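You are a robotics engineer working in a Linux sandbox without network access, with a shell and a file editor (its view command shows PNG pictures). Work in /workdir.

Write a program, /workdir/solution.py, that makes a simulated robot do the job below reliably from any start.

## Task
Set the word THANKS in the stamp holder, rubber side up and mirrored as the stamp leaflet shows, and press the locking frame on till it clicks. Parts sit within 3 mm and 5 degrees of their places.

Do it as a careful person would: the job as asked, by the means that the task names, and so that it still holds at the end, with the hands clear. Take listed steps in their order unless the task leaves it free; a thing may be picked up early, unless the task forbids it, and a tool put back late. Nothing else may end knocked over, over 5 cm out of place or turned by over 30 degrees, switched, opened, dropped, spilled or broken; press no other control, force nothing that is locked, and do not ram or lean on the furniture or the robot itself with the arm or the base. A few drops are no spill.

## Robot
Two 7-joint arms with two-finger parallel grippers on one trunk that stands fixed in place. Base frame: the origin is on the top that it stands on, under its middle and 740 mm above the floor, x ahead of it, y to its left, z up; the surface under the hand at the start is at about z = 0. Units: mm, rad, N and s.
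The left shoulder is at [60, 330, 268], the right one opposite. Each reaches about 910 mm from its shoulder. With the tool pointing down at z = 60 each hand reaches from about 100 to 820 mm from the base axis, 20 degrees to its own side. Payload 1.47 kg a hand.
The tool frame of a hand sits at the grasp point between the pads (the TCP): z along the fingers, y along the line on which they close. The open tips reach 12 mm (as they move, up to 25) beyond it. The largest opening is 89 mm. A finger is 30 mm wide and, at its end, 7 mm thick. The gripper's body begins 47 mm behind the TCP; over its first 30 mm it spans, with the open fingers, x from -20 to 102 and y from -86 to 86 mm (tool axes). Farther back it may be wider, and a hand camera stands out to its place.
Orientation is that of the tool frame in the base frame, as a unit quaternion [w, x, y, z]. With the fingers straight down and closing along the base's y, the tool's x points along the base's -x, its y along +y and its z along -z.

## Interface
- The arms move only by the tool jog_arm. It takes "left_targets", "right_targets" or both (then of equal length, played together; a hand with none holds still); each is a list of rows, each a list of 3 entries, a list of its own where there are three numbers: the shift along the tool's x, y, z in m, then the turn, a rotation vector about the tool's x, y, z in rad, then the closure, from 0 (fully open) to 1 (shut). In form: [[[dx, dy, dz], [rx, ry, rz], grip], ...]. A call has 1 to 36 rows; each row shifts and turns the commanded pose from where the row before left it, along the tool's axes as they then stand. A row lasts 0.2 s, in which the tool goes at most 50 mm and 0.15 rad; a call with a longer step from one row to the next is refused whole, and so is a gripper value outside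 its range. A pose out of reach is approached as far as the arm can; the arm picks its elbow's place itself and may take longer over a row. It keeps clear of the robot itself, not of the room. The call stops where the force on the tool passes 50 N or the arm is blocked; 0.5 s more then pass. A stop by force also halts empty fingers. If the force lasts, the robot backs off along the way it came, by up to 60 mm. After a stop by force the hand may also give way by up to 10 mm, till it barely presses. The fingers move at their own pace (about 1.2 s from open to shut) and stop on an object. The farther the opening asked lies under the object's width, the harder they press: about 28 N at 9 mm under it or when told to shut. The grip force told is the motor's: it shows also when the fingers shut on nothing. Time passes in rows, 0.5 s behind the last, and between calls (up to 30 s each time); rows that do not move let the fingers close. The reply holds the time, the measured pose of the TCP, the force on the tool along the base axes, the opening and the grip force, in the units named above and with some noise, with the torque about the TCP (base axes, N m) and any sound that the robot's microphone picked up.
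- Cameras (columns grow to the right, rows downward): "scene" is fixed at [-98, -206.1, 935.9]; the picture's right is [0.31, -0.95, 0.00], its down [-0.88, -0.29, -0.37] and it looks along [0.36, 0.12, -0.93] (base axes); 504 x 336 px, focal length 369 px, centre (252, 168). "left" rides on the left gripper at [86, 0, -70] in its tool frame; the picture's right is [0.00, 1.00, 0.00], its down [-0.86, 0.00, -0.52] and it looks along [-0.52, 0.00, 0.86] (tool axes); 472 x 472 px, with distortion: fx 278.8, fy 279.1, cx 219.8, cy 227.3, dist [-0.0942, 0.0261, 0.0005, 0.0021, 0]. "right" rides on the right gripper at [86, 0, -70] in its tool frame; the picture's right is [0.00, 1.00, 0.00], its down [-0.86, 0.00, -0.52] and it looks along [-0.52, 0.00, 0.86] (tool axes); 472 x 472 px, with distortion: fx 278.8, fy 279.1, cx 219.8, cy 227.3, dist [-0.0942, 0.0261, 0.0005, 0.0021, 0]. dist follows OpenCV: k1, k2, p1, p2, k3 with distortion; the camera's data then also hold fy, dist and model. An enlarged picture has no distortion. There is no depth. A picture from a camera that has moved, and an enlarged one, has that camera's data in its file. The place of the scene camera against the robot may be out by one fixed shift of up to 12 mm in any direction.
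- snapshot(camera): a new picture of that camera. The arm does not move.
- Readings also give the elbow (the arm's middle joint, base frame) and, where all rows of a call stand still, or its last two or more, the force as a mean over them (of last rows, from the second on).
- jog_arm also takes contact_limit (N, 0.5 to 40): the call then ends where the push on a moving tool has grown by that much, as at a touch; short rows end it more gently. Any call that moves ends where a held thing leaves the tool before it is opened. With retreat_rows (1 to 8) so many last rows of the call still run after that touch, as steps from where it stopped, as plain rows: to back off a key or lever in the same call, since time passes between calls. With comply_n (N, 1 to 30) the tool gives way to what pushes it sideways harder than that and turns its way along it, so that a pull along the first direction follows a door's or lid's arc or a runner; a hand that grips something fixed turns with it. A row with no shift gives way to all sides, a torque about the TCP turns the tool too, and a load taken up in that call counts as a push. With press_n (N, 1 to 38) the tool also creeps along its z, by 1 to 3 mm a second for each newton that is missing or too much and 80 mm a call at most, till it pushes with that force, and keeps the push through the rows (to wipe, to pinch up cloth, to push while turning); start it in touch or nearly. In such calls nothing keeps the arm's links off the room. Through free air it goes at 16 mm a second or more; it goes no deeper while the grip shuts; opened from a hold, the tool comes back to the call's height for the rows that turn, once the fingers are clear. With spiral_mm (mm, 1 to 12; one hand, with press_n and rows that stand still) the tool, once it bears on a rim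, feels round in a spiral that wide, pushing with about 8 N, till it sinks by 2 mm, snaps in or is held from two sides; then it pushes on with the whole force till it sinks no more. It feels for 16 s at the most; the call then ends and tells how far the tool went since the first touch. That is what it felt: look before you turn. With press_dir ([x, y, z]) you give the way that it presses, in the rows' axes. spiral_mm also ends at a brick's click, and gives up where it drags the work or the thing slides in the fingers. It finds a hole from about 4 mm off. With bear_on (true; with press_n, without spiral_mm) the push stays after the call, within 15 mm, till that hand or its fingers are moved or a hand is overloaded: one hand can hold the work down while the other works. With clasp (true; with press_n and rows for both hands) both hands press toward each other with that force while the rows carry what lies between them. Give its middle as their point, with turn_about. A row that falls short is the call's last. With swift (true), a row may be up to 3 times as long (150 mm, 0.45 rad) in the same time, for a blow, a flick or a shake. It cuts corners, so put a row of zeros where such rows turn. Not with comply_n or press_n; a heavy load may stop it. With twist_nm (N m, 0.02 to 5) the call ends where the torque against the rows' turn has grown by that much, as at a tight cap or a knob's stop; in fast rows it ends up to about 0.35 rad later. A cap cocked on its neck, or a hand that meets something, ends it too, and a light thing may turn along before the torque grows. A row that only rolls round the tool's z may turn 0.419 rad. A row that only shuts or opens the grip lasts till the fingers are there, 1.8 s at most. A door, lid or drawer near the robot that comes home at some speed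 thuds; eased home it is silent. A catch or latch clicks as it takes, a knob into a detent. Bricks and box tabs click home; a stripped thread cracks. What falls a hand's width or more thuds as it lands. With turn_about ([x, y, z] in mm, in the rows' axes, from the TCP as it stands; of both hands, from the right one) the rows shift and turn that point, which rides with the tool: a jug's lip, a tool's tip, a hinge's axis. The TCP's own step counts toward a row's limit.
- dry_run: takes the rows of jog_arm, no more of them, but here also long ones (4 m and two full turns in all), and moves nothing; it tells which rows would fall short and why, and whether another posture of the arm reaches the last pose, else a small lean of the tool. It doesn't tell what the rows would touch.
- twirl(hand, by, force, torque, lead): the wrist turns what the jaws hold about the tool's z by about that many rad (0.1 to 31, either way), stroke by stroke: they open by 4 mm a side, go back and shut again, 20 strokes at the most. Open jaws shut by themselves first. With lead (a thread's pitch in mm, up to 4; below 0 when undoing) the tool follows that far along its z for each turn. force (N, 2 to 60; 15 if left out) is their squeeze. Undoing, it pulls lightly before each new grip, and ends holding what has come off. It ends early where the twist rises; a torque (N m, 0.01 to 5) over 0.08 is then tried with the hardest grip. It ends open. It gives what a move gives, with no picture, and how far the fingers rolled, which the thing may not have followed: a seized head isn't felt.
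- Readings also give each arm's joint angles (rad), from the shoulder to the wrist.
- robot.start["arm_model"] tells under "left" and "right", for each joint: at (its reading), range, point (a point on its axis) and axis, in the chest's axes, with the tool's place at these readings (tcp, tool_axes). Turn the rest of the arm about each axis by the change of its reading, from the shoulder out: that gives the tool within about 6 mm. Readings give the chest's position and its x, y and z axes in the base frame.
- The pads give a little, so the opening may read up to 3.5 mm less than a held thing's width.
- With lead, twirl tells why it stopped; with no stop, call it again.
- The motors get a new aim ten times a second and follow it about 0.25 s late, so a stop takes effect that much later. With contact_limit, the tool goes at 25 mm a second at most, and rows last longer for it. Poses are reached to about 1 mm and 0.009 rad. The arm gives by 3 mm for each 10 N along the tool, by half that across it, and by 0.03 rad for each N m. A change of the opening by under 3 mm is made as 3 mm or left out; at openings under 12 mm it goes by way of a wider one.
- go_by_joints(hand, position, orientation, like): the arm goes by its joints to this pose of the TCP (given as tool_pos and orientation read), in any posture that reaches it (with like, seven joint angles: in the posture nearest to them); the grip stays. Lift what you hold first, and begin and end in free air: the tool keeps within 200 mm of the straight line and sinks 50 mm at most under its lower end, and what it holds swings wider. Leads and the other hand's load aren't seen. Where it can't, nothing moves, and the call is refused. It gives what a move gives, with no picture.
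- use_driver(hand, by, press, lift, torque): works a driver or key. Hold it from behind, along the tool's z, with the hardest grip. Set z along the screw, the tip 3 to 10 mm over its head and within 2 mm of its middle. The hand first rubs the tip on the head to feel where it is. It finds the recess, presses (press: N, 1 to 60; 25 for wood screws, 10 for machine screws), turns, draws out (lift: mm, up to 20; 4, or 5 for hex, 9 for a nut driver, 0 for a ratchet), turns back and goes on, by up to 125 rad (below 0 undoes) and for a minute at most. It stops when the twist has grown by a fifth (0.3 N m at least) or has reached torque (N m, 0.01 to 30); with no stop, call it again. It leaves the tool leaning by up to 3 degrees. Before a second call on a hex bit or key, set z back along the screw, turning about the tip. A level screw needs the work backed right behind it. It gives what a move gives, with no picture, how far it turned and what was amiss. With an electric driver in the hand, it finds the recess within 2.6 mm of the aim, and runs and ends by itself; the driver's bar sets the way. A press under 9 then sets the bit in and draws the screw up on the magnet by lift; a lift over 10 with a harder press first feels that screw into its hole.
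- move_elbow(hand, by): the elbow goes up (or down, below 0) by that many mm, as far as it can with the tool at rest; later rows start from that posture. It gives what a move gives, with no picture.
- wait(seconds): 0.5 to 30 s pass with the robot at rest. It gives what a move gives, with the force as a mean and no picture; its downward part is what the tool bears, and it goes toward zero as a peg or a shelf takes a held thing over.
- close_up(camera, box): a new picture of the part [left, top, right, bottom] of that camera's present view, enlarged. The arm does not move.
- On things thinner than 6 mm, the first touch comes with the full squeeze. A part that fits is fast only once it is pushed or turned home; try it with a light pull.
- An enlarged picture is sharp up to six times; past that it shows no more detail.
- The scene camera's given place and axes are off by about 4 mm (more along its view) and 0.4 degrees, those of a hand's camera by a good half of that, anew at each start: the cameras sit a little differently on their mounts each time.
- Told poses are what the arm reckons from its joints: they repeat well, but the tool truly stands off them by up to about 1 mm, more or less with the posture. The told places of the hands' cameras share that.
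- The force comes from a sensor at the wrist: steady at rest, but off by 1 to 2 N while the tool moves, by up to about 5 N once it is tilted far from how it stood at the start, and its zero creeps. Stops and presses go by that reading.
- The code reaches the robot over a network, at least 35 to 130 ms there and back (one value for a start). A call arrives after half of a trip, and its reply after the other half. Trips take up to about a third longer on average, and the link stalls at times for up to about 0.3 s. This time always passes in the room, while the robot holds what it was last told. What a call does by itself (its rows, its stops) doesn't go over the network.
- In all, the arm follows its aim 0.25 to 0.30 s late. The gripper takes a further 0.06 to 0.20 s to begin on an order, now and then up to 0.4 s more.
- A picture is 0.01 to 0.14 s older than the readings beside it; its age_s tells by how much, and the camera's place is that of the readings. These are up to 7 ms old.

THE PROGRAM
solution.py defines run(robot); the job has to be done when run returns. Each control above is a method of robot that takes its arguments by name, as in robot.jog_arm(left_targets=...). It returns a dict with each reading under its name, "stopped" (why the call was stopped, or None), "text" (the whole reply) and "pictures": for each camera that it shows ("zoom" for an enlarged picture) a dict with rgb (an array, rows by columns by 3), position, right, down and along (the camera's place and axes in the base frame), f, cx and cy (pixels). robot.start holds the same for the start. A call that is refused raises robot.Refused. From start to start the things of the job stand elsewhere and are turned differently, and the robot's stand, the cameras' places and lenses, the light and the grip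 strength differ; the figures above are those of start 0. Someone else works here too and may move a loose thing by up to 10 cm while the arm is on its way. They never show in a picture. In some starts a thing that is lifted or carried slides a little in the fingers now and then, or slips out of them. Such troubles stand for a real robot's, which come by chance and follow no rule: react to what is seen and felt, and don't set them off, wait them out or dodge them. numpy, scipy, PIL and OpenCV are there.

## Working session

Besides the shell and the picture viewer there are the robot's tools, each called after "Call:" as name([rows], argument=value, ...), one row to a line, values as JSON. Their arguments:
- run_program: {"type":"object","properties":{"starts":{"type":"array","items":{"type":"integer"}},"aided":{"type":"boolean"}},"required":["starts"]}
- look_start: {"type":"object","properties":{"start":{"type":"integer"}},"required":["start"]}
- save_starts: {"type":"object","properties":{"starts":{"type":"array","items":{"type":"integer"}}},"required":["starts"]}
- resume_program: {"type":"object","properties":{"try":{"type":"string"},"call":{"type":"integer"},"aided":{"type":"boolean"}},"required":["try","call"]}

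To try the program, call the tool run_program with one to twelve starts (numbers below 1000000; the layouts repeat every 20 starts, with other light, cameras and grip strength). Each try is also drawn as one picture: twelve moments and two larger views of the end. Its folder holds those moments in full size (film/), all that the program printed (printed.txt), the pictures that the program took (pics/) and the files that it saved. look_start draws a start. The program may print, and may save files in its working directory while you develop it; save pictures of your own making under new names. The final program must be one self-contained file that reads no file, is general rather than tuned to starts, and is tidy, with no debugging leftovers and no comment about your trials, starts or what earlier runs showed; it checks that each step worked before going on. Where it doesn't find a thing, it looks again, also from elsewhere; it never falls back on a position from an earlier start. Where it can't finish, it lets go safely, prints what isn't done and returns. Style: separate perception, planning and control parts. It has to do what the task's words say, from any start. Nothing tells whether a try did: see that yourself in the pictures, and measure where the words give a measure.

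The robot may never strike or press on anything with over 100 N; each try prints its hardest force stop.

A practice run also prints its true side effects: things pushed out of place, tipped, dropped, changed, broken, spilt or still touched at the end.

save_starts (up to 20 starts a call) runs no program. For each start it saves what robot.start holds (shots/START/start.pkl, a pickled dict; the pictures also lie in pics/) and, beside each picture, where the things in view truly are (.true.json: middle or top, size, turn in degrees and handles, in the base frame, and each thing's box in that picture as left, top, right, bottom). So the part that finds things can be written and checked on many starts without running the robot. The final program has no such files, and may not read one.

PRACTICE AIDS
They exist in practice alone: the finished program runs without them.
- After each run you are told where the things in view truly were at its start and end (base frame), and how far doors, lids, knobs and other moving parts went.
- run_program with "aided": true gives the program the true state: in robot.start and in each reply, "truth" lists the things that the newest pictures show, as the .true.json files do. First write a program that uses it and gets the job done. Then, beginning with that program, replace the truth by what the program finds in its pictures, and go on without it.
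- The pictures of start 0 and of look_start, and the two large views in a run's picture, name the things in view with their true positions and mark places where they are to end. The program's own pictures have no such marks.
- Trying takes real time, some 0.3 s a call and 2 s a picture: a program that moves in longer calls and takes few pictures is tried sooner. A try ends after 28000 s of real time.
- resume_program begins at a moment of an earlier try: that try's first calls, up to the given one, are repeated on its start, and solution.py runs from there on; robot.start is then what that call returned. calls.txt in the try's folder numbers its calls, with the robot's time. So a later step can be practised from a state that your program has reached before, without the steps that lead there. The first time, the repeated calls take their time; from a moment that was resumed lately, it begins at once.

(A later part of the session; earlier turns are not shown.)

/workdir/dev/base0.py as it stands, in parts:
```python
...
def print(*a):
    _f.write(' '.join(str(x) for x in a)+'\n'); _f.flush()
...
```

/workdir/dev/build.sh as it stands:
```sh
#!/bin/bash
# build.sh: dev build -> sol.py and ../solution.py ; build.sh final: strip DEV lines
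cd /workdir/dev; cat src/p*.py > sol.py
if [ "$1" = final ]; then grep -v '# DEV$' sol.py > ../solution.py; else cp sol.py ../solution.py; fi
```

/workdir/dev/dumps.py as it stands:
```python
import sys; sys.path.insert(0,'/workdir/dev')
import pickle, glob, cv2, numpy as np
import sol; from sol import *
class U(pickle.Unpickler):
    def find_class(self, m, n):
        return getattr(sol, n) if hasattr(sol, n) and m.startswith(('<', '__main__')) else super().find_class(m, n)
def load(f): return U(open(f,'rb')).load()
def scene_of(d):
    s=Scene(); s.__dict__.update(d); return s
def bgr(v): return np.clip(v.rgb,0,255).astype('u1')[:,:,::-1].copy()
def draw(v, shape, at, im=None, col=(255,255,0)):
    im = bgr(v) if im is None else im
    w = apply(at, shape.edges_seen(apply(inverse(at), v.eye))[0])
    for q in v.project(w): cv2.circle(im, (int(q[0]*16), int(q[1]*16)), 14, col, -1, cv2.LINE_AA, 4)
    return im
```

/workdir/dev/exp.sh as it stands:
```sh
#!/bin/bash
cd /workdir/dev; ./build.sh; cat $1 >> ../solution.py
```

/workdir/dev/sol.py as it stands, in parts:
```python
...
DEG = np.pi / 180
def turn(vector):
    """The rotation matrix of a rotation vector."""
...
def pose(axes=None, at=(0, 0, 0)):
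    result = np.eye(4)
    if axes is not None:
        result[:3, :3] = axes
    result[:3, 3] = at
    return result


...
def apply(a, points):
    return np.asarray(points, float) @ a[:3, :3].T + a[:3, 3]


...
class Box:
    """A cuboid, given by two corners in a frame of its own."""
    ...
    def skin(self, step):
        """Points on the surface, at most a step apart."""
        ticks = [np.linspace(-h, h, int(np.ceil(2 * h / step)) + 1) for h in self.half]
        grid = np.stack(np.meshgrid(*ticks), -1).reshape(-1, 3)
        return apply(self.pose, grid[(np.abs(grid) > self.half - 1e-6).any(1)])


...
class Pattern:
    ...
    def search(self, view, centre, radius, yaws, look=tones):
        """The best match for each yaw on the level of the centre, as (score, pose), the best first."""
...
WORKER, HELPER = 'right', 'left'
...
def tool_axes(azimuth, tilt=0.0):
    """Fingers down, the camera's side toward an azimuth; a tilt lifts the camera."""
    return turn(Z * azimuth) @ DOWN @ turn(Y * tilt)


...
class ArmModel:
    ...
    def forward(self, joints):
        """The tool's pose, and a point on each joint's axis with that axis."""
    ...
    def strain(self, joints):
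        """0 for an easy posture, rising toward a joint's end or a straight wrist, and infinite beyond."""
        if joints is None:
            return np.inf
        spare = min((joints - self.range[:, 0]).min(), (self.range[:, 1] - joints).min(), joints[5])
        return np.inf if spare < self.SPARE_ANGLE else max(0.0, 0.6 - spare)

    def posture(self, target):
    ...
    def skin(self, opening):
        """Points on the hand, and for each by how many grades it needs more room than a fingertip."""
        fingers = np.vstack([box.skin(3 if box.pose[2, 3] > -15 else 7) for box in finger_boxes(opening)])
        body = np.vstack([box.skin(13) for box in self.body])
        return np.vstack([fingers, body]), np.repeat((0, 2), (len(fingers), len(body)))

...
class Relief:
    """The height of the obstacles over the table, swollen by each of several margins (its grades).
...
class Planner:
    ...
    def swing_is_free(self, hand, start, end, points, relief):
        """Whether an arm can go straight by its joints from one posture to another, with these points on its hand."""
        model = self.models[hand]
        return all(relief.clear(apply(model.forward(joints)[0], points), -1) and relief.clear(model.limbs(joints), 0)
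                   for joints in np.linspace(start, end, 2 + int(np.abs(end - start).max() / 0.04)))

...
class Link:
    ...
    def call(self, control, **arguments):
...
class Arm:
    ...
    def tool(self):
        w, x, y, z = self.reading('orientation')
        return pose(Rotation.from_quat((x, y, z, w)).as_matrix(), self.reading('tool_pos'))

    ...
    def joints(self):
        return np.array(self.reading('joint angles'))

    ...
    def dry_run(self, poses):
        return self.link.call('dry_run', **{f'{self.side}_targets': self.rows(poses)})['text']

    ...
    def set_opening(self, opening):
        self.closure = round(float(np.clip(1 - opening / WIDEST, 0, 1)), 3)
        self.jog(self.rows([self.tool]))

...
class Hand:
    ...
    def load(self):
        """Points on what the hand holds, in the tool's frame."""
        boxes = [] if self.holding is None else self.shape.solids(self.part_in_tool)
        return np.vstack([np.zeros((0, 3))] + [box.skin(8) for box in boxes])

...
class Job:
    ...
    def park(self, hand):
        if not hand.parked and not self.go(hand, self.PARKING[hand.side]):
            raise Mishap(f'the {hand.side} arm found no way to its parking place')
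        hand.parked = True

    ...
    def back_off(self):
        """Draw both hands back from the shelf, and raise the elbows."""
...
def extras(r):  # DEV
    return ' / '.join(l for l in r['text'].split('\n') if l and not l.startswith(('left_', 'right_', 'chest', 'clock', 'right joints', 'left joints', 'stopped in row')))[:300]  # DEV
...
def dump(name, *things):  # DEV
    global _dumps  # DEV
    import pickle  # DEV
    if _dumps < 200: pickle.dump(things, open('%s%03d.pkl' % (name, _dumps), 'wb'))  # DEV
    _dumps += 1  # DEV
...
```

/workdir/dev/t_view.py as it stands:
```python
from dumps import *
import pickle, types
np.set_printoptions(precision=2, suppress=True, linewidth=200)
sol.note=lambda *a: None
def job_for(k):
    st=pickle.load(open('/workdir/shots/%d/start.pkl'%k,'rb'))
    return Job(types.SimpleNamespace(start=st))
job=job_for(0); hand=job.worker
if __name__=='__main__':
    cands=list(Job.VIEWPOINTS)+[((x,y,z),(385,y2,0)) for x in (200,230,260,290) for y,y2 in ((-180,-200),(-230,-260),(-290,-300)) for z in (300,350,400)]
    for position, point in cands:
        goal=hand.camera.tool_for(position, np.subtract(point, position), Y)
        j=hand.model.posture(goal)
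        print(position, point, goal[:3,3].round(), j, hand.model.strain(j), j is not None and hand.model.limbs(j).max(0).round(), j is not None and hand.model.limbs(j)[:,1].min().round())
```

```bash
cd /workdir; python3 - <<'E'
import re,glob,collections
for d in sorted(glob.glob('runs/02[7-9]_*')+glob.glob('runs/03[0-5]_*')):
    log=open(d+'/log.txt').read().split('\n'); last=None; cnt=0
    for i,l in enumerate(log):
        m=re.match(r'\s+(jog|swing) ([lr]) .*?(\[[^\]]*\]) q (\[[^\]]*\])',l)
        if 'declined' in l: cnt+=1
        elif m:
            if cnt: print(d[5:],cnt,last,'->',m[1],m[2],m[3],m[4])
            cnt=0; last=(m[2],m[3],m[4])
E
```

```text
027_start33 2 ('r', '[150.  -41.1 159.9]', '[ 1.29 -0.53  0.02  2.75 -0.09  0.89 -1.94]') -> jog r [150.2 -41.1 210.8] [ 1.3  -0.61  0.02  2.64 -0.07  1.07 -1.96]
027_start33 1 ('r', '[150.2 -41.1 210.8]', '[ 1.3  -0.61  0.02  2.64 -0.07  1.07 -1.96]') -> jog r [151.  -41.  359.5] [ 1.31 -0.62  0.01  2.23 -0.07  1.5  -1.98]
027_start33 2 ('r', '[260.1  40.1 200.5]', '[ 1.09 -0.13 -0.02  2.26 -0.    1.01 -1.96]') -> jog r [259.9  40.  209.9] [ 1.09 -0.14 -0.02  2.25 -0.    1.03 -1.96]
027_start33 2 ('r', '[259.9  40.  209.9]', '[ 1.09 -0.14 -0.02  2.25 -0.    1.03 -1.96]') -> swing r [ 250.2 -140.4  219.6] [ 0.78 -0.72  0.    2.68  0.01  1.19 -1.97]
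027_start33 1 ('r', '[ 250.2 -140.4  219.6]', '[ 0.78 -0.72  0.    2.68  0.01  1.19 -1.97]') -> swing r [ 368.6 -112.8  104.7] [ 0.09  0.34 -0.02  2.3   1.    1.42 -2.69]
027_start33 2 ('r', '[173.9 177.5 104.2]', '[ 1.35  0.35  0.02  1.95 -0.1   0.9  -0.91]') -> jog r [174.3 177.5 161.2] [ 1.34  0.27  0.04  1.89 -0.1   1.04 -0.92]
027_start33 1 ('r', '[174.3 177.5 161.2]', '[ 1.34  0.27  0.04  1.89 -0.1   1.04 -0.92]') -> jog r [174.  177.3 210. ] [ 1.7   0.23 -0.35  1.81  0.01  1.16 -1.  ]
027_start33 1 ('r', '[ 249.8 -140.3  220.2]', '[ 0.78 -0.72  0.01  2.67  0.    1.19 -0.92]') -> swing r [ 355.5 -111.8  104.9] [ 0.07  0.31  0.01  2.34  0.99  1.41 -2.7 ]
030_start24 2 ('l', '[390.3 -12.4 105.2]', '[ 0.77  0.18  0.05  2.21 -0.06  0.73  2.48]') -> jog l [389.5 -11.9 209.7] [ 0.76  0.02  0.06  2.08 -0.04  1.02  2.46]
030_start24 1 ('l', '[389.5 -11.9 209.7]', '[ 0.76  0.02  0.06  2.08 -0.04  1.02  2.46]') -> swing l [249.8 140.4 220.3] [ 0.76 -0.72  0.02  2.67  0.02  1.19  2.44]
030_start24 1 ('l', '[259.5 -40.9 200.1]', '[ 1.03 -0.13  0.05  2.26  0.    1.01  2.45]') -> swing l [394.  -14.1 104.7] [ 0.87  0.19 -0.06  2.2  -0.02  0.73  2.4 ]
030_start24 2 ('l', '[394.6  -2.6 104.6]', '[ 0.76  0.16  0.04  2.23 -0.06  0.72  2.41]') -> jog l [394.8  -1.6 210.7] [ 0.75  0.01  0.04  2.09 -0.04  1.02  2.39]
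030_start24 1 ('l', '[394.8  -1.6 210.7]', '[ 0.75  0.01  0.04  2.09 -0.04  1.02  2.39]') -> swing l [260.4 -40.6 200.1] [ 1.09 -0.13 -0.02  2.26 -0.01  1.01 -2.31]
030_start24 2 ('l', '[383.6   7.4 105.5]', '[ 0.73  0.12  0.06  2.28 -0.04  0.72  2.37]') -> jog l [384.4   7.7 210.2] [ 0.72 -0.03  0.07  2.13 -0.01  1.02  2.34]
030_start24 1 ('l', '[384.4   7.7 210.2]', '[ 0.72 -0.03  0.07  2.13 -0.01  1.02  2.34]') -> swing l [259.9 -39.9 200.2] [ 1.1  -0.13 -0.03  2.27 -0.01  1.   -2.3 ]
031_start24 1 ('l', '[390.7  12.7 105.4]', '[ 0.78  0.12 -0.01  2.29 -0.04  0.7   2.39]') -> jog l [390.7  13.1 210.7] [ 0.77 -0.04  0.01  2.15 -0.03  1.    2.38]
031_start24 1 ('l', '[390.7  13.1 210.7]', '[ 0.77 -0.04  0.01  2.15 -0.03  1.    2.38]') -> swing l [250.3 139.8 219.8] [ 0.81 -0.72 -0.02  2.68 -0.01  1.19 -2.3 ]
031_start24 1 ('l', '[381.  -15.  104.6]', '[ 0.79  0.17  0.04  2.22 -0.04  0.74  2.65]') -> jog l [380.6 -14.7 210.4] [ 0.78  0.02  0.05  2.08 -0.02  1.04  2.64]
031_start24 1 ('l', '[380.6 -14.7 210.4]', '[ 0.78  0.02  0.05  2.08 -0.02  1.04  2.64]') -> swing l [249.8 139.6 220. ] [ 0.81 -0.72 -0.02  2.68 -0.01  1.19 -2.3 ]
031_start24 1 ('l', '[375.4   6.4 105.3]', '[ 0.74  0.12  0.06  2.29 -0.02  0.73  2.41]') -> jog l [375.4   6.6 210.4] [ 0.73 -0.04  0.07  2.15 -0.    1.03  2.4 ]
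031_start24 1 ('l', '[375.4   6.6 210.4]', '[ 0.73 -0.04  0.07  2.15 -0.    1.03  2.4 ]') -> swing l [249.8 140.2 219.9] [ 0.81 -0.72 -0.01  2.68 -0.01  1.19 -2.3 ]
031_start24 1 ('l', '[382.5  14.1 105.6]', '[ 0.62  0.11  0.17  2.3  -0.08  0.71  2.58]') -> jog l [382.7  13.8 209.9] [ 0.61 -0.06  0.18  2.16 -0.03  1.01  2.54]
031_start24 1 ('l', '[382.7  13.8 209.9]', '[ 0.61 -0.06  0.18  2.16 -0.03  1.01  2.54]') -> swing l [249.9 140.2 220.1] [ 0.8  -0.72 -0.02  2.68 -0.01  1.19 -2.31]
033_start24 2 ('r', '[233.4 -96.3 104.7]', '[ 0.91 -0.44 -0.02  2.86  0.11  0.69  1.92]') -> jog r [232.8 -96.2 210.2] [ 0.87 -0.65  0.01  2.67  0.09  1.09  1.95]
033_start24 1 ('r', '[232.8 -96.2 210.2]', '[ 0.87 -0.65  0.01  2.67  0.09  1.09  1.95]') -> swing r [149.5 167.8 279.5] [ 0.92  0.5   0.07  1.52  0.91  1.85 -2.24]
033_start24 1 ('r', '[ 424.7 -261.1  105. ]', '[ 0.03 -0.08 -0.03  2.54  0.57  0.8   1.06]') -> jog r [ 425.5 -261.5  125.1] [ 0.03 -0.13 -0.03  2.52  0.53  0.86  1.1 ]
033_start24 1 ('r', '[ 425.5 -261.5  125.1]', '[ 0.03 -0.13 -0.03  2.52  0.53  0.86  1.1 ]') -> jog r [ 424.8 -261.6  209.6] [ 0.   -0.28 -0.03  2.42  0.44  1.1   1.23]
033_start24 1 ('r', '[ 424.8 -261.6  209.6]', '[ 0.   -0.28 -0.03  2.42  0.44  1.1   1.23]') -> swing r [ 250.  -139.7  220.3] [ 0.8  -0.72 -0.01  2.68 -0.01  1.19  2.15]
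033_start24 2 ('r', '[ 250.  -139.7  220.3]', '[ 0.8  -0.72 -0.01  2.68 -0.01  1.19  2.15]') -> jog r [ 250.4 -140.3  359.9] [ 0.8  -0.7  -0.01  2.26 -0.01  1.58  2.15]
033_start24 1 ('r', '[ 250.4 -140.3  359.9]', '[ 0.8  -0.7  -0.01  2.26 -0.01  1.58  2.15]') -> swing r [336.5 325.2 104.9] [ 1.29  0.7  -0.    1.64 -1.61  0.62  2.11]
033_start26 1 ('r', '[ 361.6 -154.7  159.9]', '[ 0.12 -0.17 -0.01  2.54  0.8   1.15  0.85]') -> jog r [ 361.3 -154.8  280.9] [ 0.09 -0.36 -0.02  2.36  0.71  1.44  1.08]
033_start26 1 ('r', '[ 361.3 -154.8  280.9]', '[ 0.09 -0.36 -0.02  2.36  0.71  1.44  1.08]') -> swing r [ 249.5 -140.   220.1] [ 0.75 -0.72  0.03  2.68  0.02  1.19  1.06]
033_start26 1 ('r', '[ 249.5 -140.   220.1]', '[ 0.75 -0.72  0.03  2.68  0.02  1.19  1.06]') -> jog r [ 250.3 -141.   359.8] [ 0.75 -0.7   0.02  2.26  0.01  1.58  1.06]
033_start26 5 ('r', '[ 250.3 -141.   359.8]', '[ 0.75 -0.7   0.02  2.26  0.01  1.58  1.06]') -> swing r [259.5  40.3 199.4] [ 1.02 -0.13  0.06  2.27  0.01  1.    2.24]
033_start26 1 ('r', '[259.5  40.3 199.4]', '[ 1.02 -0.13  0.06  2.27  0.01  1.    2.24]') -> jog r [259.6  38.8 360.8] [ 0.98 -0.19  0.08  1.87  0.02  1.47  2.23]
033_start26 2 ('r', '[259.6  38.8 360.8]', '[ 0.98 -0.19  0.08  1.87  0.02  1.47  2.23]') -> swing r [ 249.9 -140.3  220.1] [ 0.8  -0.72 -0.02  2.68 -0.01  1.19  2.25]
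033_start26 1 ('r', '[ 249.9 -140.3  220.1]', '[ 0.8  -0.72 -0.02  2.68 -0.01  1.19  2.25]') -> swing r [289.5 147.8 104.4] [ 1.31  0.37  0.03  2.01 -0.86  0.93  2.11]
033_start30 2 ('r', '[242.1  35.2 105.3]', '[ 1.06 -0.01  0.08  2.44 -0.13  0.71 -1.43]') -> jog r [241.9  35.6 210.1] [ 1.13 -0.18  0.02  2.29 -0.1   1.03 -1.47]
033_start30 2 ('r', '[241.9  35.6 210.1]', '[ 1.13 -0.18  0.02  2.29 -0.1   1.03 -1.47]') -> jog r [241.8  35.3 359.6] [ 1.11 -0.23  0.04  1.91 -0.08  1.47 -1.51]
033_start30 3 ('r', '[241.8  35.3 359.6]', '[ 1.11 -0.23  0.04  1.91 -0.08  1.47 -1.51]') -> swing r [355.3 282.8 210.1] [ 1.31  0.48  0.03  1.78 -1.61  0.88  2.14]
033_start30 1 ('r', '[278.6 109.4 105.5]', '[ 1.09  0.26  0.05  2.08 -0.12  0.85 -0.89]') -> jog r [278.7 109.7 209.6] [ 1.07  0.12  0.07  1.94 -0.09  1.13 -0.92]
033_start30 1 ('r', '[278.7 109.7 209.6]', '[ 1.07  0.12  0.07  1.94 -0.09  1.13 -0.92]') -> jog r [278.4 109.3 359.8] [ 1.05  0.09  0.1   1.54 -0.08  1.55 -0.95]
033_start30 2 ('r', '[278.4 109.3 359.8]', '[ 1.05  0.09  0.1   1.54 -0.08  1.55 -0.95]') -> swing r [259.9  40.4 199.7] [ 1.03 -0.13  0.05  2.27  0.01  1.    2.46]
034_start42 1 ('r', '[244.  129.4 104.8]', '[ 1.05  0.27 -0.    2.11  0.55  0.85  1.18]') -> swing r [262.5 135.9 279.5] [ 0.87  0.74 -0.04  1.02  0.68  2.14 -2.34]
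034_start42 2 ('r', '[161.5  -1.4 105.6]', '[ 1.33 -0.21 -0.02  2.65 -0.14  0.71 -1.34]') -> jog r [161.4  -1.6 209.3] [ 1.33 -0.4  -0.01  2.49 -0.1   1.06 -1.39]
034_start45 1 ('r', '[408.1  76.9 105.4]', '[ 0.89  0.39  0.01  1.9  -0.1   0.9  -1.11]') -> jog r [407.6  75.7 209. ] [ 0.87  0.26  0.03  1.77 -0.09  1.16 -1.14]
034_start45 3 ('r', '[407.6  75.7 209. ]', '[ 0.87  0.26  0.03  1.77 -0.09  1.16 -1.14]') -> swing r [260.5  39.8 200.1] [ 0.97 -0.13  0.1   2.27  0.02  1.    2.37]
034_start47 3 ('r', '[218.2 -12.1 122.5]', '[ 1.24 -0.21  0.06  2.62 -0.56  0.79 -1.19]') -> jog r [218.2 -12.4 209.4] [ 1.3  -0.38  0.03  2.51 -0.45  1.06 -1.34]
034_start47 6 ('r', '[218.2 -12.4 209.4]', '[ 1.3  -0.38  0.03  2.51 -0.45  1.06 -1.34]') -> jog r [218.  -12.2 360.7] [ 1.29 -0.45  0.07  2.14 -0.37  1.46 -1.51]
034_start47 2 ('r', '[218.  -12.2 360.7]', '[ 1.29 -0.45  0.07  2.14 -0.37  1.46 -1.51]') -> swing r [338.  324.2 105. ] [ 1.29  0.7  -0.01  1.64 -1.62  0.62  2.12]
034_start48 2 ('r', '[222.9  76.9 104.8]', '[ 1.05  0.09  0.17  2.33 -0.15  0.74 -1.45]') -> jog r [222.   76.4 209.4] [ 1.04 -0.08  0.19  2.19 -0.08  1.04 -1.51]
034_start48 2 ('r', '[222.   76.4 209.4]', '[ 1.04 -0.08  0.19  2.19 -0.08  1.04 -1.51]') -> jog r [223.   76.2 360.1] [ 1.02 -0.13  0.2   1.8  -0.06  1.47 -1.56]
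034_start48 4 ('r', '[223.   76.2 360.1]', '[ 1.02 -0.13  0.2   1.8  -0.06  1.47 -1.56]') -> swing r [260.6  40.1 199.8] [ 0.98 -0.13  0.09  2.27  0.02  1.    2.2 ]
034_start53 2 ('r', '[220.5  75.5 105.2]', '[ 1.2  -0.02  0.08  2.54 -0.93  0.47 -1.45]') -> jog r [221.4  75.3 209.4] [ 1.25 -0.26  0.08  2.48 -0.58  0.71 -1.8 ]
034_start53 2 ('r', '[310.4 101.7 122.3]', '[ 1.02  0.27  0.04  2.01 -0.09  0.93 -0.66]') -> jog r [310.5 102.1 280.4] [ 1.    0.13  0.07  1.72 -0.07  1.36 -0.69]
034_start53 2 ('r', '[223.5  24.8 105.3]', '[ 1.08 -0.07  0.1   2.52 -0.13  0.68 -1.66]') -> jog r [223.2  24.7 210.3] [ 1.15 -0.26  0.03  2.37 -0.09  1.02 -1.7 ]
034_start53 2 ('r', '[223.2  24.7 210.3]', '[ 1.15 -0.26  0.03  2.37 -0.09  1.02 -1.7 ]') -> jog r [222.6  25.5 359.8] [ 1.14 -0.3   0.05  1.98 -0.07  1.45 -1.74]
034_start53 2 ('r', '[174.6 180.5 105.1]', '[ 1.35  0.36  0.02  1.94 -0.1   0.9  -0.92]') -> jog r [174.7 179.6 209.9] [ 2.01  0.29 -0.71  1.8   0.12  1.17 -1.08]
034_start56 2 ('r', '[183.7  14.7 105.1]', '[ 1.25 -0.2   0.07  2.7  -0.52  0.56 -1.63]') -> jog r [183.5  13.8 209.6] [ 1.35 -0.43  0.02  2.57 -0.35  0.9  -1.81]
034_start56 2 ('r', '[183.5  13.8 209.6]', '[ 1.35 -0.43  0.02  2.57 -0.35  0.9  -1.81]') -> jog r [182.9  14.4 360.5] [ 1.35 -0.5   0.04  2.19 -0.28  1.33 -1.94]
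034_start56 3 ('r', '[182.9  14.4 360.5]', '[ 1.35 -0.5   0.04  2.19 -0.28  1.33 -1.94]') -> swing r [260.5  40.7 199.7] [ 1.06 -0.13  0.01  2.27  0.    1.   -1.95]
034_start56 1 ('r', '[260.5  40.7 199.7]', '[ 1.06 -0.13  0.01  2.27  0.    1.   -1.95]') -> jog r [259.9  40.1 359.1] [ 1.04 -0.19  0.03  1.87  0.    1.46 -1.95]
034_start56 1 ('r', '[259.9  40.1 359.1]', '[ 1.04 -0.19  0.03  1.87  0.    1.46 -1.95]') -> swing r [259.9  39.8 200.3] [ 0.96 -0.13  0.11  2.27  0.02  1.    2.36]
035_start40 1 ('r', '[257.8 159.4 105.8]', '[1.16 0.46 0.03 1.77 0.01 1.09 0.13]') -> swing r [222.8 262.3 209.5] [ 1.08  0.29 -0.    2.02  1.52  0.85 -2.15]
035_start43 1 ('r', '[223.  125.7 104.7]', '[ 1.22  0.22  0.04  2.15 -0.13  0.79 -1.44]') -> jog r [222.8 124.8 210. ] [ 1.2   0.07  0.07  2.02 -0.1   1.07 -1.48]
035_start43 1 ('r', '[222.8 124.8 210. ]', '[ 1.2   0.07  0.07  2.02 -0.1   1.07 -1.48]') -> jog r [223.1 124.4 359.5] [ 1.18  0.03  0.09  1.63 -0.09  1.49 -1.51]
035_start43 2 ('r', '[223.1 124.4 359.5]', '[ 1.18  0.03  0.09  1.63 -0.09  1.49 -1.51]') -> swing r [259.9  39.9 200.4] [ 1.02 -0.13  0.05  2.27  0.01  1.    2.8 ]
035_start43 1 ('r', '[355.2  79.6 112.2]', '[ 0.86  0.28  0.08  2.04  0.03  0.85 -2.27]') -> swing r [237.  139.3 210.2] [ 1.3   0.77  0.01  1.01 -0.2   2.03 -0.28]
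035_start49 2 ('r', '[277.8 155.  105. ]', '[ 1.18  0.38 -0.01  1.9  -0.08  0.91 -0.87]') -> jog r [278.3 155.3 210.2] [ 1.16  0.26  0.01  1.76 -0.08  1.18 -0.89]
035_start49 2 ('r', '[278.3 155.3 210.2]', '[ 1.16  0.26  0.01  1.76 -0.08  1.18 -0.89]') -> jog r [278.5 154.9 359.1] [ 1.15  0.26  0.04  1.33 -0.08  1.61 -0.91]
035_start49 2 ('r', '[278.5 154.9 359.1]', '[ 1.15  0.26  0.04  1.33 -0.08  1.61 -0.91]') -> swing r [435.  264.7 159.7] [ 1.28  0.75 -0.01  1.49 -1.42  1.1   2.14]
035_start49 1 ('r', '[297.6 154.8 105.7]', '[1.08 0.43 0.02 1.82 0.04 0.98 0.38]') -> swing r [435.3 265.  359.7] [ 1.3   0.52 -0.02  1.35 -1.24  1.19  1.75]
035_start49 3 ('r', '[435.3 265.  359.7]', '[ 1.3   0.52 -0.02  1.35 -1.24  1.19  1.75]') -> swing r [259.6  39.9 199.7] [ 1.   -0.13  0.07  2.27  0.01  1.    1.74]
035_start49 1 ('r', '[259.6  39.9 199.7]', '[ 1.   -0.13  0.07  2.27  0.01  1.    1.74]') -> jog r [260.7  39.7 360.9] [ 1.05 -0.19  0.02  1.86  0.    1.47  1.74]
035_start49 2 ('r', '[259.9 149.6 105.6]', '[ 1.15  0.37  0.03  1.92 -0.04  0.94 -0.2 ]') -> jog r [259.7 149.8 209.9] [ 1.14  0.25  0.05  1.77 -0.04  1.21 -0.2 ]
035_start49 3 ('r', '[281.  145.8 105.4]', '[ 1.23  0.32  0.04  2.04 -0.58  0.81 -1.3 ]') -> jog r [280.1 145.5 281. ] [ 1.2   0.11  0.11  1.81 -0.44  1.22 -1.52]
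035_start49 2 ('r', '[280.1 145.5 281. ]', '[ 1.2   0.11  0.11  1.81 -0.44  1.22 -1.52]') -> swing r [ 250.  -140.4  220.2] [ 0.79 -0.72 -0.    2.67 -0.    1.19  2.16]
035_start49 1 ('r', '[275.2 323.2 140.7]', '[ 1.37  0.59  0.04  1.73 -1.52  0.72  2.06]') -> jog r [275.1 323.5 140.7] [ 1.37  0.59  0.04  1.73 -1.52  0.72  2.07]
035_start51 3 ('r', '[275.3 327.8 104.9]', '[1.2  0.69 0.   1.52 0.43 0.67 2.12]') -> jog r [277.2 327.4 280.5] [ 1.2   0.54 -0.04  1.26  0.33  1.06  2.27]
035_start51 2 ('r', '[277.2 327.4 280.5]', '[ 1.2   0.54 -0.04  1.26  0.33  1.06  2.27]') -> jog r [277.  327.6 360.1] [ 1.19  0.59 -0.04  0.97  0.31  1.3   2.35]
035_start51 4 ('r', '[277.  327.6 360.1]', '[ 1.19  0.59 -0.04  0.97  0.31  1.3   2.35]') -> swing r [302.9 259.2 367.2] [1.01 0.74 0.08 0.62 0.29 1.76 1.66]
035_start54 1 ('r', '[222.7 102.  179.6]', '[ 1.2   0.18  0.1   1.94 -0.19  1.23  2.53]') -> swing r [ 97.  227.3 125.3] [ 1.22  0.35  0.1   2.02  0.95  0.81 -1.98]
035_start54 1 ('r', '[222.4 101.7 178.8]', '[ 1.22  0.17  0.08  1.96 -0.19  1.22  2.52]') -> swing r [ 97.  226.4 124.6] [ 1.25  0.35  0.06  2.02  0.97  0.83 -2.  ]
035_start54 2 ('r', '[222.5 102.2 179.7]', '[ 1.21  0.18  0.08  1.94 -0.19  1.23  2.53]') -> jog r [222.5 101.3 279. ] [ 1.2   0.11  0.1   1.75 -0.18  1.5   2.48]
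035_start54 2 ('r', '[222.5 101.3 279. ]', '[ 1.2   0.11  0.1   1.75 -0.18  1.5   2.48]') -> swing r [260.2  40.6 200.1] [ 1.07 -0.13  0.    2.26  0.    1.01  2.48]
035_start54 3 ('r', '[260.2  40.6 200.1]', '[ 1.07 -0.13  0.    2.26  0.    1.01  2.48]') -> jog r [259.2  39.7 358.9] [ 1.04 -0.2   0.03  1.87  0.01  1.46  2.48]
035_start54 1 ('r', '[259.2  39.7 358.9]', '[ 1.04 -0.2   0.03  1.87  0.01  1.46  2.48]') -> swing r [ 250.2 -140.2  220.1] [ 0.76 -0.72  0.02  2.67  0.02  1.19  2.46]
035_start54 1 ('r', '[ 250.2 -140.2  220.1]', '[ 0.76 -0.72  0.02  2.67  0.02  1.19  2.46]') -> jog r [ 249.3 -139.8  359.4] [ 0.75 -0.7   0.02  2.26  0.02  1.58  2.46]
035_start54 1 ('r', '[ 249.3 -139.8  359.4]', '[ 0.75 -0.7   0.02  2.26  0.02  1.58  2.46]') -> swing r [260.   40.7 200.1] [ 1.09 -0.12 -0.01  2.26 -0.    1.01 -0.46]
035_start54 1 ('r', '[260.   40.7 200.1]', '[ 1.09 -0.12 -0.01  2.26 -0.    1.01 -0.46]') -> jog r [259.5  39.  359.5] [ 1.06 -0.2   0.02  1.87  0.    1.46 -0.47]
035_start54 2 ('r', '[259.5  39.  359.5]', '[ 1.06 -0.2   0.02  1.87  0.    1.46 -0.47]') -> swing r [259.9  40.3 199.8] [ 1.04 -0.13  0.04  2.27  0.01  1.   -0.47]
035_start54 1 ('r', '[259.9  40.3 199.8]', '[ 1.04 -0.13  0.04  2.27  0.01  1.   -0.47]') -> swing r [ 250.1 -140.1  220.4] [ 0.78 -0.72  0.01  2.67  0.01  1.19 -0.48]
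035_start54 1 ('r', '[ 250.1 -140.1  220.4]', '[ 0.78 -0.72  0.01  2.67  0.01  1.19 -0.48]') -> jog r [ 249.6 -140.   359.3] [ 0.76 -0.7   0.01  2.26  0.01  1.58 -0.48]
035_start54 3 ('r', '[ 249.6 -140.   359.3]', '[ 0.76 -0.7   0.01  2.26  0.01  1.58 -0.48]') -> swing r [259.9  40.6 200.2] [ 1.04 -0.13  0.04  2.26  0.01  1.01 -0.47]
035_start54 1 ('r', '[259.9  40.6 200.2]', '[ 1.04 -0.13  0.04  2.26  0.01  1.01 -0.47]') -> jog r [259.3  39.7 359.2] [ 1.01 -0.19  0.06  1.87  0.01  1.46 -0.47]
035_start54 2 ('r', '[259.3  39.7 359.2]', '[ 1.01 -0.19  0.06  1.87  0.01  1.46 -0.47]') -> swing r [259.9  40.5 200.5] [ 0.99 -0.13  0.08  2.27  0.01  1.   -0.48]
035_start54 1 ('r', '[259.9  40.5 200.5]', '[ 0.99 -0.13  0.08  2.27  0.01  1.   -0.48]') -> swing r [270.4 327.9 105. ] [ 1.24  0.93  0.04  1.   -0.04  1.21 -0.48]
035_start54 1 ('r', '[ 313.3 -103.2  124.4]', '[ 0.56 -0.31 -0.01  2.72  0.6   0.74  1.32]') -> swing r [167.1 171.  279.5] [ 1.01  0.6   0.    1.27  0.74  1.96 -2.27]
035_start54 2 ('r', '[250.7 203.5 105.3]', '[1.15 0.56 0.06 1.6  0.06 1.13 0.47]') -> jog r [250.5 203.3 209.1] [1.14 0.47 0.07 1.44 0.05 1.39 0.49]
035_start54 2 ('r', '[250.5 203.3 209.1]', '[1.14 0.47 0.07 1.44 0.05 1.39 0.49]') -> jog r [250.4 202.3 361.1] [1.14 0.56 0.09 0.86 0.04 1.87 0.53]
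035_start54 3 ('r', '[250.4 202.3 361.1]', '[1.14 0.56 0.09 0.86 0.04 1.87 0.53]') -> swing r [158.2 163.3 279.8] [ 1.03  0.74  0.02  1.08  0.73  2.14 -2.31]
035_start57 2 ('r', '[318.5  50.4 122.6]', '[ 0.92  0.16  0.08  2.15 -0.09  0.91 -0.54]') -> jog r [317.9  50.1 280.4] [ 0.9  -0.    0.1   1.88 -0.06  1.34 -0.58]
035_start57 2 ('r', '[341.3 -91.4 105.1]', '[ 0.82 -0.07  0.07  2.52 -0.53  0.84 -0.99]') -> jog r [340.7 -91.7 209.6] [ 0.83 -0.26  0.09  2.39 -0.41  1.14 -1.16]
```

```bash
cd /workdir/dev; cat > x_swing2.py <<'E'

def run(robot):
    import pickle
    job = Job(robot); job.back_off(); job.park(job.hands[HELPER])
    hand = job.worker; arm = hand.arm; model = hand.model
    arm.set_opening(30)
    relief = Relief([Box((-100, -600, 0), (700, 600, 100)), Box((400, -250, 0), (700, 250, 270))], [(m, r + 30, t) for m, r, t in job.planner.columns])
    points = model.skin(30)[0]
    rng = np.random.default_rng(int(abs(arm.tool[1, 3] * 10)))
    base = np.array([0.55, -0.45, 0, 2.3])
    data = []
    while len(data) < 500:
        q = np.r_[base, arm.joints[4:] + rng.normal(size=3) * (0.7, 0.5, 1.1)]
        if abs(q[4]) > 2.2 or not 0.25 < q[5] < 2.45 or abs(q[6]) > 2.85: continue
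        if not job.planner.swing_is_free('right', q, q, points, relief): continue
        at = model.forward(q)[0]
        q0, t0 = arm.joints, job.link.readings['clock']
        x, y, z, w = Rotation.from_matrix(at[:3, :3]).as_quat().tolist()
        try:
            r = job.link.call('go_by_joints', hand='right', position=at[:3, 3].tolist(), orientation=[w, x, y, z], like=q.tolist())
            data.append((q0, q, arm.joints, r['clock'] - t0, r['stopped'], extras(r)))
        except Refusal as e:
            data.append((q0, q, None, 0, 'declined', str(e)))
            job.link.call('wait', seconds=0.5)
        if len(data) % 10 == 0: pickle.dump(data, open('swings.pkl', 'wb'))
E
./exp.sh x_swing2.py
```

```text
(no output)
```

Call:
run_program(starts=[0,7], aided=true)

```text
start 0: the program ran to its end; ended at 944 s after 507 calls; force stops 0; side effects: none; picture: runs/037_start0/film.png
truly, at the start (base frame, mm): pink letter peg middle [160.0, -160.0, 28.0], turned -108.0 degrees; yellow letter peg middle [291.0, -236.0, 18.0], turned 148.0 degrees; green letter peg middle [196.0, -110.0, 28.0], turned 7.0 degrees; blue letter peg middle [115.0, 30.0, 28.0], turned -9.0 degrees; orange letter peg middle [152.0, 72.0, 28.0], turned -5.0 degrees; purple letter peg middle [145.0, 128.0, 28.0], turned -120.0 degrees; locking frame middle [295.0, 0.0, 18.0], turned -88.0 degrees; stamp leaflet middle [479.0, 55.0, 133.0], turned -88.0 degrees; stamp holder middle [209.0, 0.0, 21.0], turned -90.0 degrees; stamp project board middle [227.0, 0.0, 14.0], turned -90.0 degrees; red twine spool middle [577.0, -530.0, 40.0], turned 90.0 degrees
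truly, at the end (base frame, mm): pink letter peg middle [160.0, -160.0, 28.0], turned -108.0 degrees; yellow letter peg middle [291.0, -236.0, 18.0], turned 148.0 degrees; green letter peg middle [196.0, -110.0, 28.0], turned 7.0 degrees; blue letter peg middle [115.0, 30.0, 28.0], turned -9.0 degrees; orange letter peg middle [152.0, 72.0, 28.0], turned -5.0 degrees; purple letter peg middle [145.0, 128.0, 28.0], turned -120.0 degrees; locking frame middle [295.0, 0.0, 18.0], turned -88.0 degrees

start 7: the program ran to its end; ended at 960 s after 506 calls; force stops 7, the hardest at 75 N; side effects: none; picture: runs/037_start7/film.png
truly, at the start (base frame, mm): pink letter peg middle [270.0, 173.0, 28.0], turned -62.0 degrees; yellow letter peg middle [333.0, -173.0, 28.0], turned 109.0 degrees; green letter peg middle [70.0, 63.0, 11.0], turned -105.0 degrees; blue letter peg middle [129.0, 152.0, 28.0], turned 24.0 degrees; orange letter peg middle [65.0, -51.0, 11.0], turned 132.0 degrees; purple letter peg middle [142.0, -110.0, 28.0], turned -14.0 degrees; locking frame middle [305.0, -29.0, 18.0], turned -108.0 degrees; stamp leaflet middle [489.0, -46.0, 133.0], turned -87.0 degrees; stamp holder middle [209.0, 0.0, 21.0], turned -90.0 degrees; stamp project board middle [227.0, 0.0, 14.0], turned -90.0 degrees; purple scrapbook album middle [517.0, 575.0, 48.0], turned -95.0 degrees; grey scrapbook album middle [517.0, 575.0, 16.0], turned -87.0 degrees
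truly, at the end (base frame, mm): pink letter peg middle [270.0, 173.0, 28.0], turned -62.0 degrees; yellow letter peg middle [333.0, -173.0, 28.0], turned 109.0 degrees; green letter peg middle [70.0, 63.0, 11.0], turned -105.0 degrees; blue letter peg middle [129.0, 152.0, 28.0], turned 24.0 degrees; orange letter peg middle [65.0, -51.0, 11.0], turned 132.0 degrees; purple letter peg middle [142.0, -110.0, 28.0], turned -14.0 degrees; locking frame middle [305.0, -29.0, 18.0], turned -108.0 degrees; crimper leaflet middle [536.0, 0.0, 723.0], turned -90.0 degrees
```

```bash
cd /workdir/dev; cat > t_sw4.py <<'E'
from t_view import *
import pickle
m=hand.model
D=[d for k in (0,7) for d in pickle.load(open('/workdir/runs/037_start%d/swings.pkl'%k,'rb'))]
def dev(q0,q1):
    P=np.array([m.forward(q)[0][:3,3] for q in np.linspace(q0,q1,25)])
    L=np.linspace(P[0],P[-1],25)
    return np.linalg.norm(P-L,axis=1).max(), min(P[0,2],P[-1,2])-P[:,2].min()
n=0
for q0,q1,qe,t,st,tx in D:
    mx=np.abs(q1-q0).max()
    res=t-(0.9+1.2*mx); d=dev(q0,q1)
    if (st or res>0.9 or np.abs(qe-q1).max()>0.35) or d[1]>45:
        n+=1
        if n<70: print(q0[4:],q1[4:],np.round(d),round(res,1),(st or '')[:10], '' if qe is None or np.abs(qe-q1).max()<0.35 else qe, tx[:60] if qe is not None and st else '')
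print(n,len(D),sum(d[4]=='declined' for d in D))
E
python3 t_sw4.py
```

```text
[-0.63  1.96 -2.55] [ 0.86  1.96 -2.7 ] [69. 48.] -0.2   
[0.78 1.49 2.24] [-0.66  2.01  1.65] [69. 62.] -0.2   
[ 0.99  2.01 -0.23] [-0.79  1.8   0.2 ] [96. 67.] -0.2   
[-1.11  1.19  0.12] [ 0.63  1.64 -0.31] [89. 46.] -0.2   
[-1.14  1.67  0.83] [0.85 1.99 0.5 ] [119.  96.] -0.3   
[ 2.08  1.42 -2.4 ] [ 1.52  1.01 -0.4 ] [15.  0.] -0.6 stopped (r  stops so far: 1, the hardest at 67 N / stopped (right hand):
[ 1.53  0.95 -0.71] [ 1.26  0.88 -0.2 ] [3. 0.] -0.2 stopped (r  stops so far: 2, the hardest at 74 N / stopped (right hand):
[ 1.31  0.83 -0.45] [ 0.97  1.14 -0.15] [8. 0.] -0.2 stopped (r  stops so far: 3, the hardest at 74 N / stopped (right hand):
[ 0.92  1.57 -1.86] [-0.61  1.06 -1.78] [70. 55.] -0.1   
[-0.57  0.63  2.42] [-1.05  1.95  2.4 ] [62. 49.] -0.2   
[ 1.69  1.18 -1.52] [ 1.2   0.69 -0.36] [16.  0.] -0.6 stopped (r [ 0.55 -0.56  0.14  2.32  1.37  0.71 -0.9 ] stops so far: 4, the hardest at 75 N / stopped (right hand):
[ 1.37  0.71 -0.9 ] [ 1.96  0.4  -0.73] [17.  0.] -0.2 stopped (r  stops so far: 5, the hardest at 75 N / stopped (right hand):
[ 1.85  0.41 -0.93] [ 1.97  1.28 -0.11] [20.  0.] -0.6 stopped (r [ 0.58 -0.52  0.23  2.3   1.88  0.57 -0.72] stops so far: 6, the hardest at 75 N / stopped (right hand):
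[-1.09  0.92 -1.81] [ 0.97  1.6  -2.83] [117.  92.] -0.3   
[ 1.99  1.21 -0.01] [ 2.14  0.29 -0.71] [27.  0.] -0.6 stopped (r [ 0.52 -0.47  0.04  2.32  2.07  0.83 -0.32] stops so far: 7, the hardest at 75 N / stopped (right hand):
[-0.57  2.28 -0.56] [ 0.89  2.09 -2.11] [64. 49.] -0.2   
[-0.7   2.07  1.4 ] [0.63 2.08 1.97] [53. 46.] -0.2   
17 1000 0
```

```bash
cd /workdir/dev; python3 - <<'E'
from t_view import *
import pickle
m=hand.model
for d in pickle.load(open('/workdir/runs/037_start7/swings.pkl','rb')):
    if d[4]:
        T=m.forward(d[2])[0]; P=apply(T,m.skin(30)[0]); print(T[:3,3].round(),apply(T,m.mount[:3,3]).round(),P.max(0).round(),P.min(0).round(),d[5][60:200])
E
cat > x_swing3.py <<'E'

def run(robot):
    import pickle
    job = Job(robot); job.back_off(); job.park(job.hands[HELPER])
    hand = job.worker; arm = hand.arm; model = hand.model
    arm.set_opening(30)
    relief = Relief([Box((-100, -600, 0), (700, 600, 50)), Box((440, -200, 0), (700, 250, 270))], [(m, r - 12, t) for m, r, t in job.planner.columns])
    points = model.skin(30)[0]
    rng = np.random.default_rng(int(abs(arm.tool[1, 3] * 10)))
    data = []
    while len(data) < 400:
        kind = rng.random()
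        lean = turn(Z * rng.uniform(0, 7)) @ X * (0 if kind < 0.25 else rng.uniform(20, 76) * DEG)
        at = pose(turn(lean) @ tool_axes(rng.uniform(0, 7)), (rng.uniform(130, 420), rng.uniform(-300, 330), rng.choice([105, 125, 160, 210, 280])))
        q = model.posture(at)
        if np.isinf(model.strain(q)): continue
        if not job.planner.swing_is_free('right', arm.joints, q, points, relief):
            if rng.random() > 0.002: continue
            q = model.posture(pose(tool_axes(2), (260, 0, 220)))
        at = model.forward(q)[0]
        q0, t0 = arm.joints, job.link.readings['clock']
        dry = arm.dry_run([model.forward(j)[0] for j in np.linspace(q0, q, min(36, 3 + int(np.abs(q - q0).max() / 0.15)))[1:]])
        x, y, z, w = Rotation.from_matrix(at[:3, :3]).as_quat().tolist()
        try:
            r = job.link.call('go_by_joints', hand='right', position=at[:3, 3].tolist(), orientation=[w, x, y, z], like=q.tolist())
            data.append((q0, q, arm.joints, r['clock'] - t0, r['stopped'], extras(r), dry))
        except Refusal as e:
            data.append((q0, q, None, 0, 'declined', str(e), dry))
            job.link.call('wait', seconds=0.5)
        if len(data) % 10 == 0: pickle.dump(data, open('swings.pkl', 'wb'))
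E
./exp.sh x_swing3.py
```

```text
[329.  64. 526.] [397.   2. 588.] [432.  93. 640.] [ 256. -233.  469.]  the force on the tool passed its limit at 67 N (the readings are from after the stop); the commanded pose is now the measured one
[333.  62. 521.] [397.   3. 589.] [431.  94. 674.] [ 241. -232.  472.]  the force on the tool passed its limit at 74 N (the readings are from after the stop); the commanded pose is now the measured one
[327.  56. 511.] [397.   2. 578.] [431.  89. 677.] [ 247. -237.  465.]  the force on the tool passed its limit at 50 N (the readings are from after the stop); the commanded pose is now the measured one
[356.  53. 481.] [395.   1. 570.] [425.  86. 634.] [ 238. -240.  440.]  the force on the tool passed its limit at 75 N (the readings are from after the stop); the commanded pose is now the measured one
[375.  72. 478.] [413.  -9. 543.] [440. 106. 593.] [ 207. -219.  422.]  the force on the tool passed its limit at 61 N (the readings are from after the stop); the commanded pose is now the measured one
[352.  88. 509.] [409.   3. 550.] [440. 119. 597.] [ 220. -209.  445.]  the force on the tool passed its limit at 50 N (the readings are from after the stop); the commanded pose is now the measured one
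[419.  34. 530.] [479. -54. 502.] [506.  66. 591.] [ 287. -261.  430.]  the force on the tool passed its limit at 50 N (the readings are from after the stop); the commanded pose is now the measured one
```

Call:
run_program(starts=[0,20], aided=true)

```text
start 0: the program ran to its end; ended at 1295 s after 831 calls; force stops 0; side effects: none; picture: runs/038_start0/film.png
truly, at the start (base frame, mm): pink letter peg middle [160.0, -160.0, 28.0], turned -108.0 degrees; yellow letter peg middle [291.0, -236.0, 18.0], turned 148.0 degrees; green letter peg middle [196.0, -110.0, 28.0], turned 7.0 degrees; blue letter peg middle [115.0, 30.0, 28.0], turned -9.0 degrees; orange letter peg middle [152.0, 72.0, 28.0], turned -5.0 degrees; purple letter peg middle [145.0, 128.0, 28.0], turned -120.0 degrees; locking frame middle [295.0, 0.0, 18.0], turned -88.0 degrees; stamp leaflet middle [479.0, 55.0, 133.0], turned -88.0 degrees; stamp holder middle [209.0, 0.0, 21.0], turned -90.0 degrees; stamp project board middle [227.0, 0.0, 14.0], turned -90.0 degrees; red twine spool middle [577.0, -530.0, 40.0], turned 90.0 degrees
truly, at the end (base frame, mm): pink letter peg middle [160.0, -160.0, 28.0], turned -108.0 degrees; yellow letter peg middle [291.0, -236.0, 18.0], turned 148.0 degrees; green letter peg middle [196.0, -110.0, 28.0], turned 7.0 degrees; blue letter peg middle [115.0, 30.0, 28.0], turned -9.0 degrees; orange letter peg middle [152.0, 72.0, 28.0], turned -5.0 degrees; purple letter peg middle [145.0, 128.0, 28.0], turned -120.0 degrees; locking frame middle [295.0, 0.0, 18.0], turned -88.0 degrees; stamp project board middle [227.0, 0.0, 14.0], turned -90.0 degrees; stamp holder middle [209.0, 0.0, 21.0], turned -90.0 degrees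; stamp leaflet middle [479.0, 55.0, 133.0], turned -88.0 degrees

start 20: the program ran to its end; ended at 1273 s after 836 calls; force stops 0; side effects: none; picture: runs/038_start20/film.png
truly, at the start (base frame, mm): pink letter peg middle [160.0, -160.0, 28.0], turned -108.0 degrees; yellow letter peg middle [291.0, -236.0, 18.0], turned 148.0 degrees; green letter peg middle [196.0, -110.0, 28.0], turned 7.0 degrees; blue letter peg middle [115.0, 30.0, 28.0], turned -9.0 degrees; orange letter peg middle [152.0, 72.0, 28.0], turned -5.0 degrees; purple letter peg middle [145.0, 128.0, 28.0], turned -120.0 degrees; locking frame middle [295.0, 0.0, 18.0], turned -88.0 degrees; stamp leaflet middle [479.0, 55.0, 133.0], turned -88.0 degrees; stamp project board middle [227.0, 0.0, 14.0], turned -90.0 degrees; stamp holder middle [209.0, 0.0, 21.0], turned -90.0 degrees
truly, at the end (base frame, mm): pink letter peg middle [210.0, -154.0, 28.0], turned -115.0 degrees; yellow letter peg middle [291.0, -236.0, 18.0], turned 148.0 degrees; green letter peg middle [196.0, -110.0, 28.0], turned 7.0 degrees; blue letter peg middle [115.0, 30.0, 28.0], turned -9.0 degrees; orange letter peg middle [152.0, 72.0, 28.0], turned -5.0 degrees; purple letter peg middle [145.0, 128.0, 28.0], turned -120.0 degrees; locking frame middle [295.0, 0.0, 18.0], turned -88.0 degrees; stamp holder middle [209.0, 0.0, 21.0], turned -90.0 degrees; stamp project board middle [227.0, 0.0, 14.0], turned -90.0 degrees; stamp leaflet middle [479.0, 55.0, 133.0], turned -88.0 degrees
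```

```bash
cd /workdir/dev; cat > t_sw5.py <<'E'
from t_view import *
import pickle, re, collections
m=hand.model
D=[d for k in (0,20) for d in pickle.load(open('/workdir/runs/038_start%d/swings.pkl'%k,'rb'))]
def dev(q0,q1):
    P=np.array([m.forward(q)[0][:3,3] for q in np.linspace(q0,q1,25)])
    L=np.linspace(P[0],P[-1],25)
    return np.linalg.norm(P-L,axis=1).max(), min(P[0,2],P[-1,2])-P[:,2].min()
C=collections.Counter()
for q0,q1,qe,t,st,tx,dry in D:
    why=re.search(r'\(row \d+: ([^;]*);',dry); why=why[1] if why else None
    res=t-(0.9+1.2*np.abs(q1-q0).max())
    det=st is None and res>1.0
    C[(st,det,why)]+=1
    if st and not why or det: print(q0,q1,m.forward(q0)[0][:3,3].round(),m.forward(q1)[0][:3,3].round(),np.round(dev(q0,q1)),st,round(res,1))
for k in C.items(): print(k)
E
python3 t_sw5.py | tail -70
```

```text
[ 1.24 -0.04  0.15  2.41 -0.67  0.55 -1.  ] [ 1.03 -0.27 -0.    2.34 -0.    1.07 -0.97] [187. 129. 159.] [260.   0. 220.] [31.  0.] None 8.9
[ 0.9  -0.22  0.04  2.64 -0.32  1.65  0.56] [ 1.41  0.19 -0.    1.86  0.    1.09  2.47] [ 202. -273.  160.] [144. 186. 210.] [53.  6.] declined -3.2
[ 0.98 -0.23 -0.02  2.34 -0.    1.03 -0.52] [ 1.29  0.83 -0.    1.12 -0.    1.19 -1.  ] [284.  -5. 210.] [245. 319. 125.] [51.  0.] declined -2.4
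[ 0.96  0.35  0.04  1.8   0.84  0.8  -0.39] [ 1.36  0.4   0.    1.82 -0.    0.92  0.79] [323. 243. 209.] [175. 216. 125.] [19.  0.] declined -2.3
[1.13 0.69 0.   1.25 0.   1.2  0.87] [ 1.27  0.93 -0.    1.01 -0.53  2.03  0.03] [339. 257. 160.] [329. 107. 160.] [29. 28.] declined -1.9
((None, np.False_, None), 740)
(('declined', False, 'the arm would meet the other arm'), 48)
((None, np.True_, None), 1)
((None, np.False_, 'the arm would meet the other arm'), 6)
(('declined', False, None), 4)
(('declined', False, "the arm would meet the robot's body"), 1)
```

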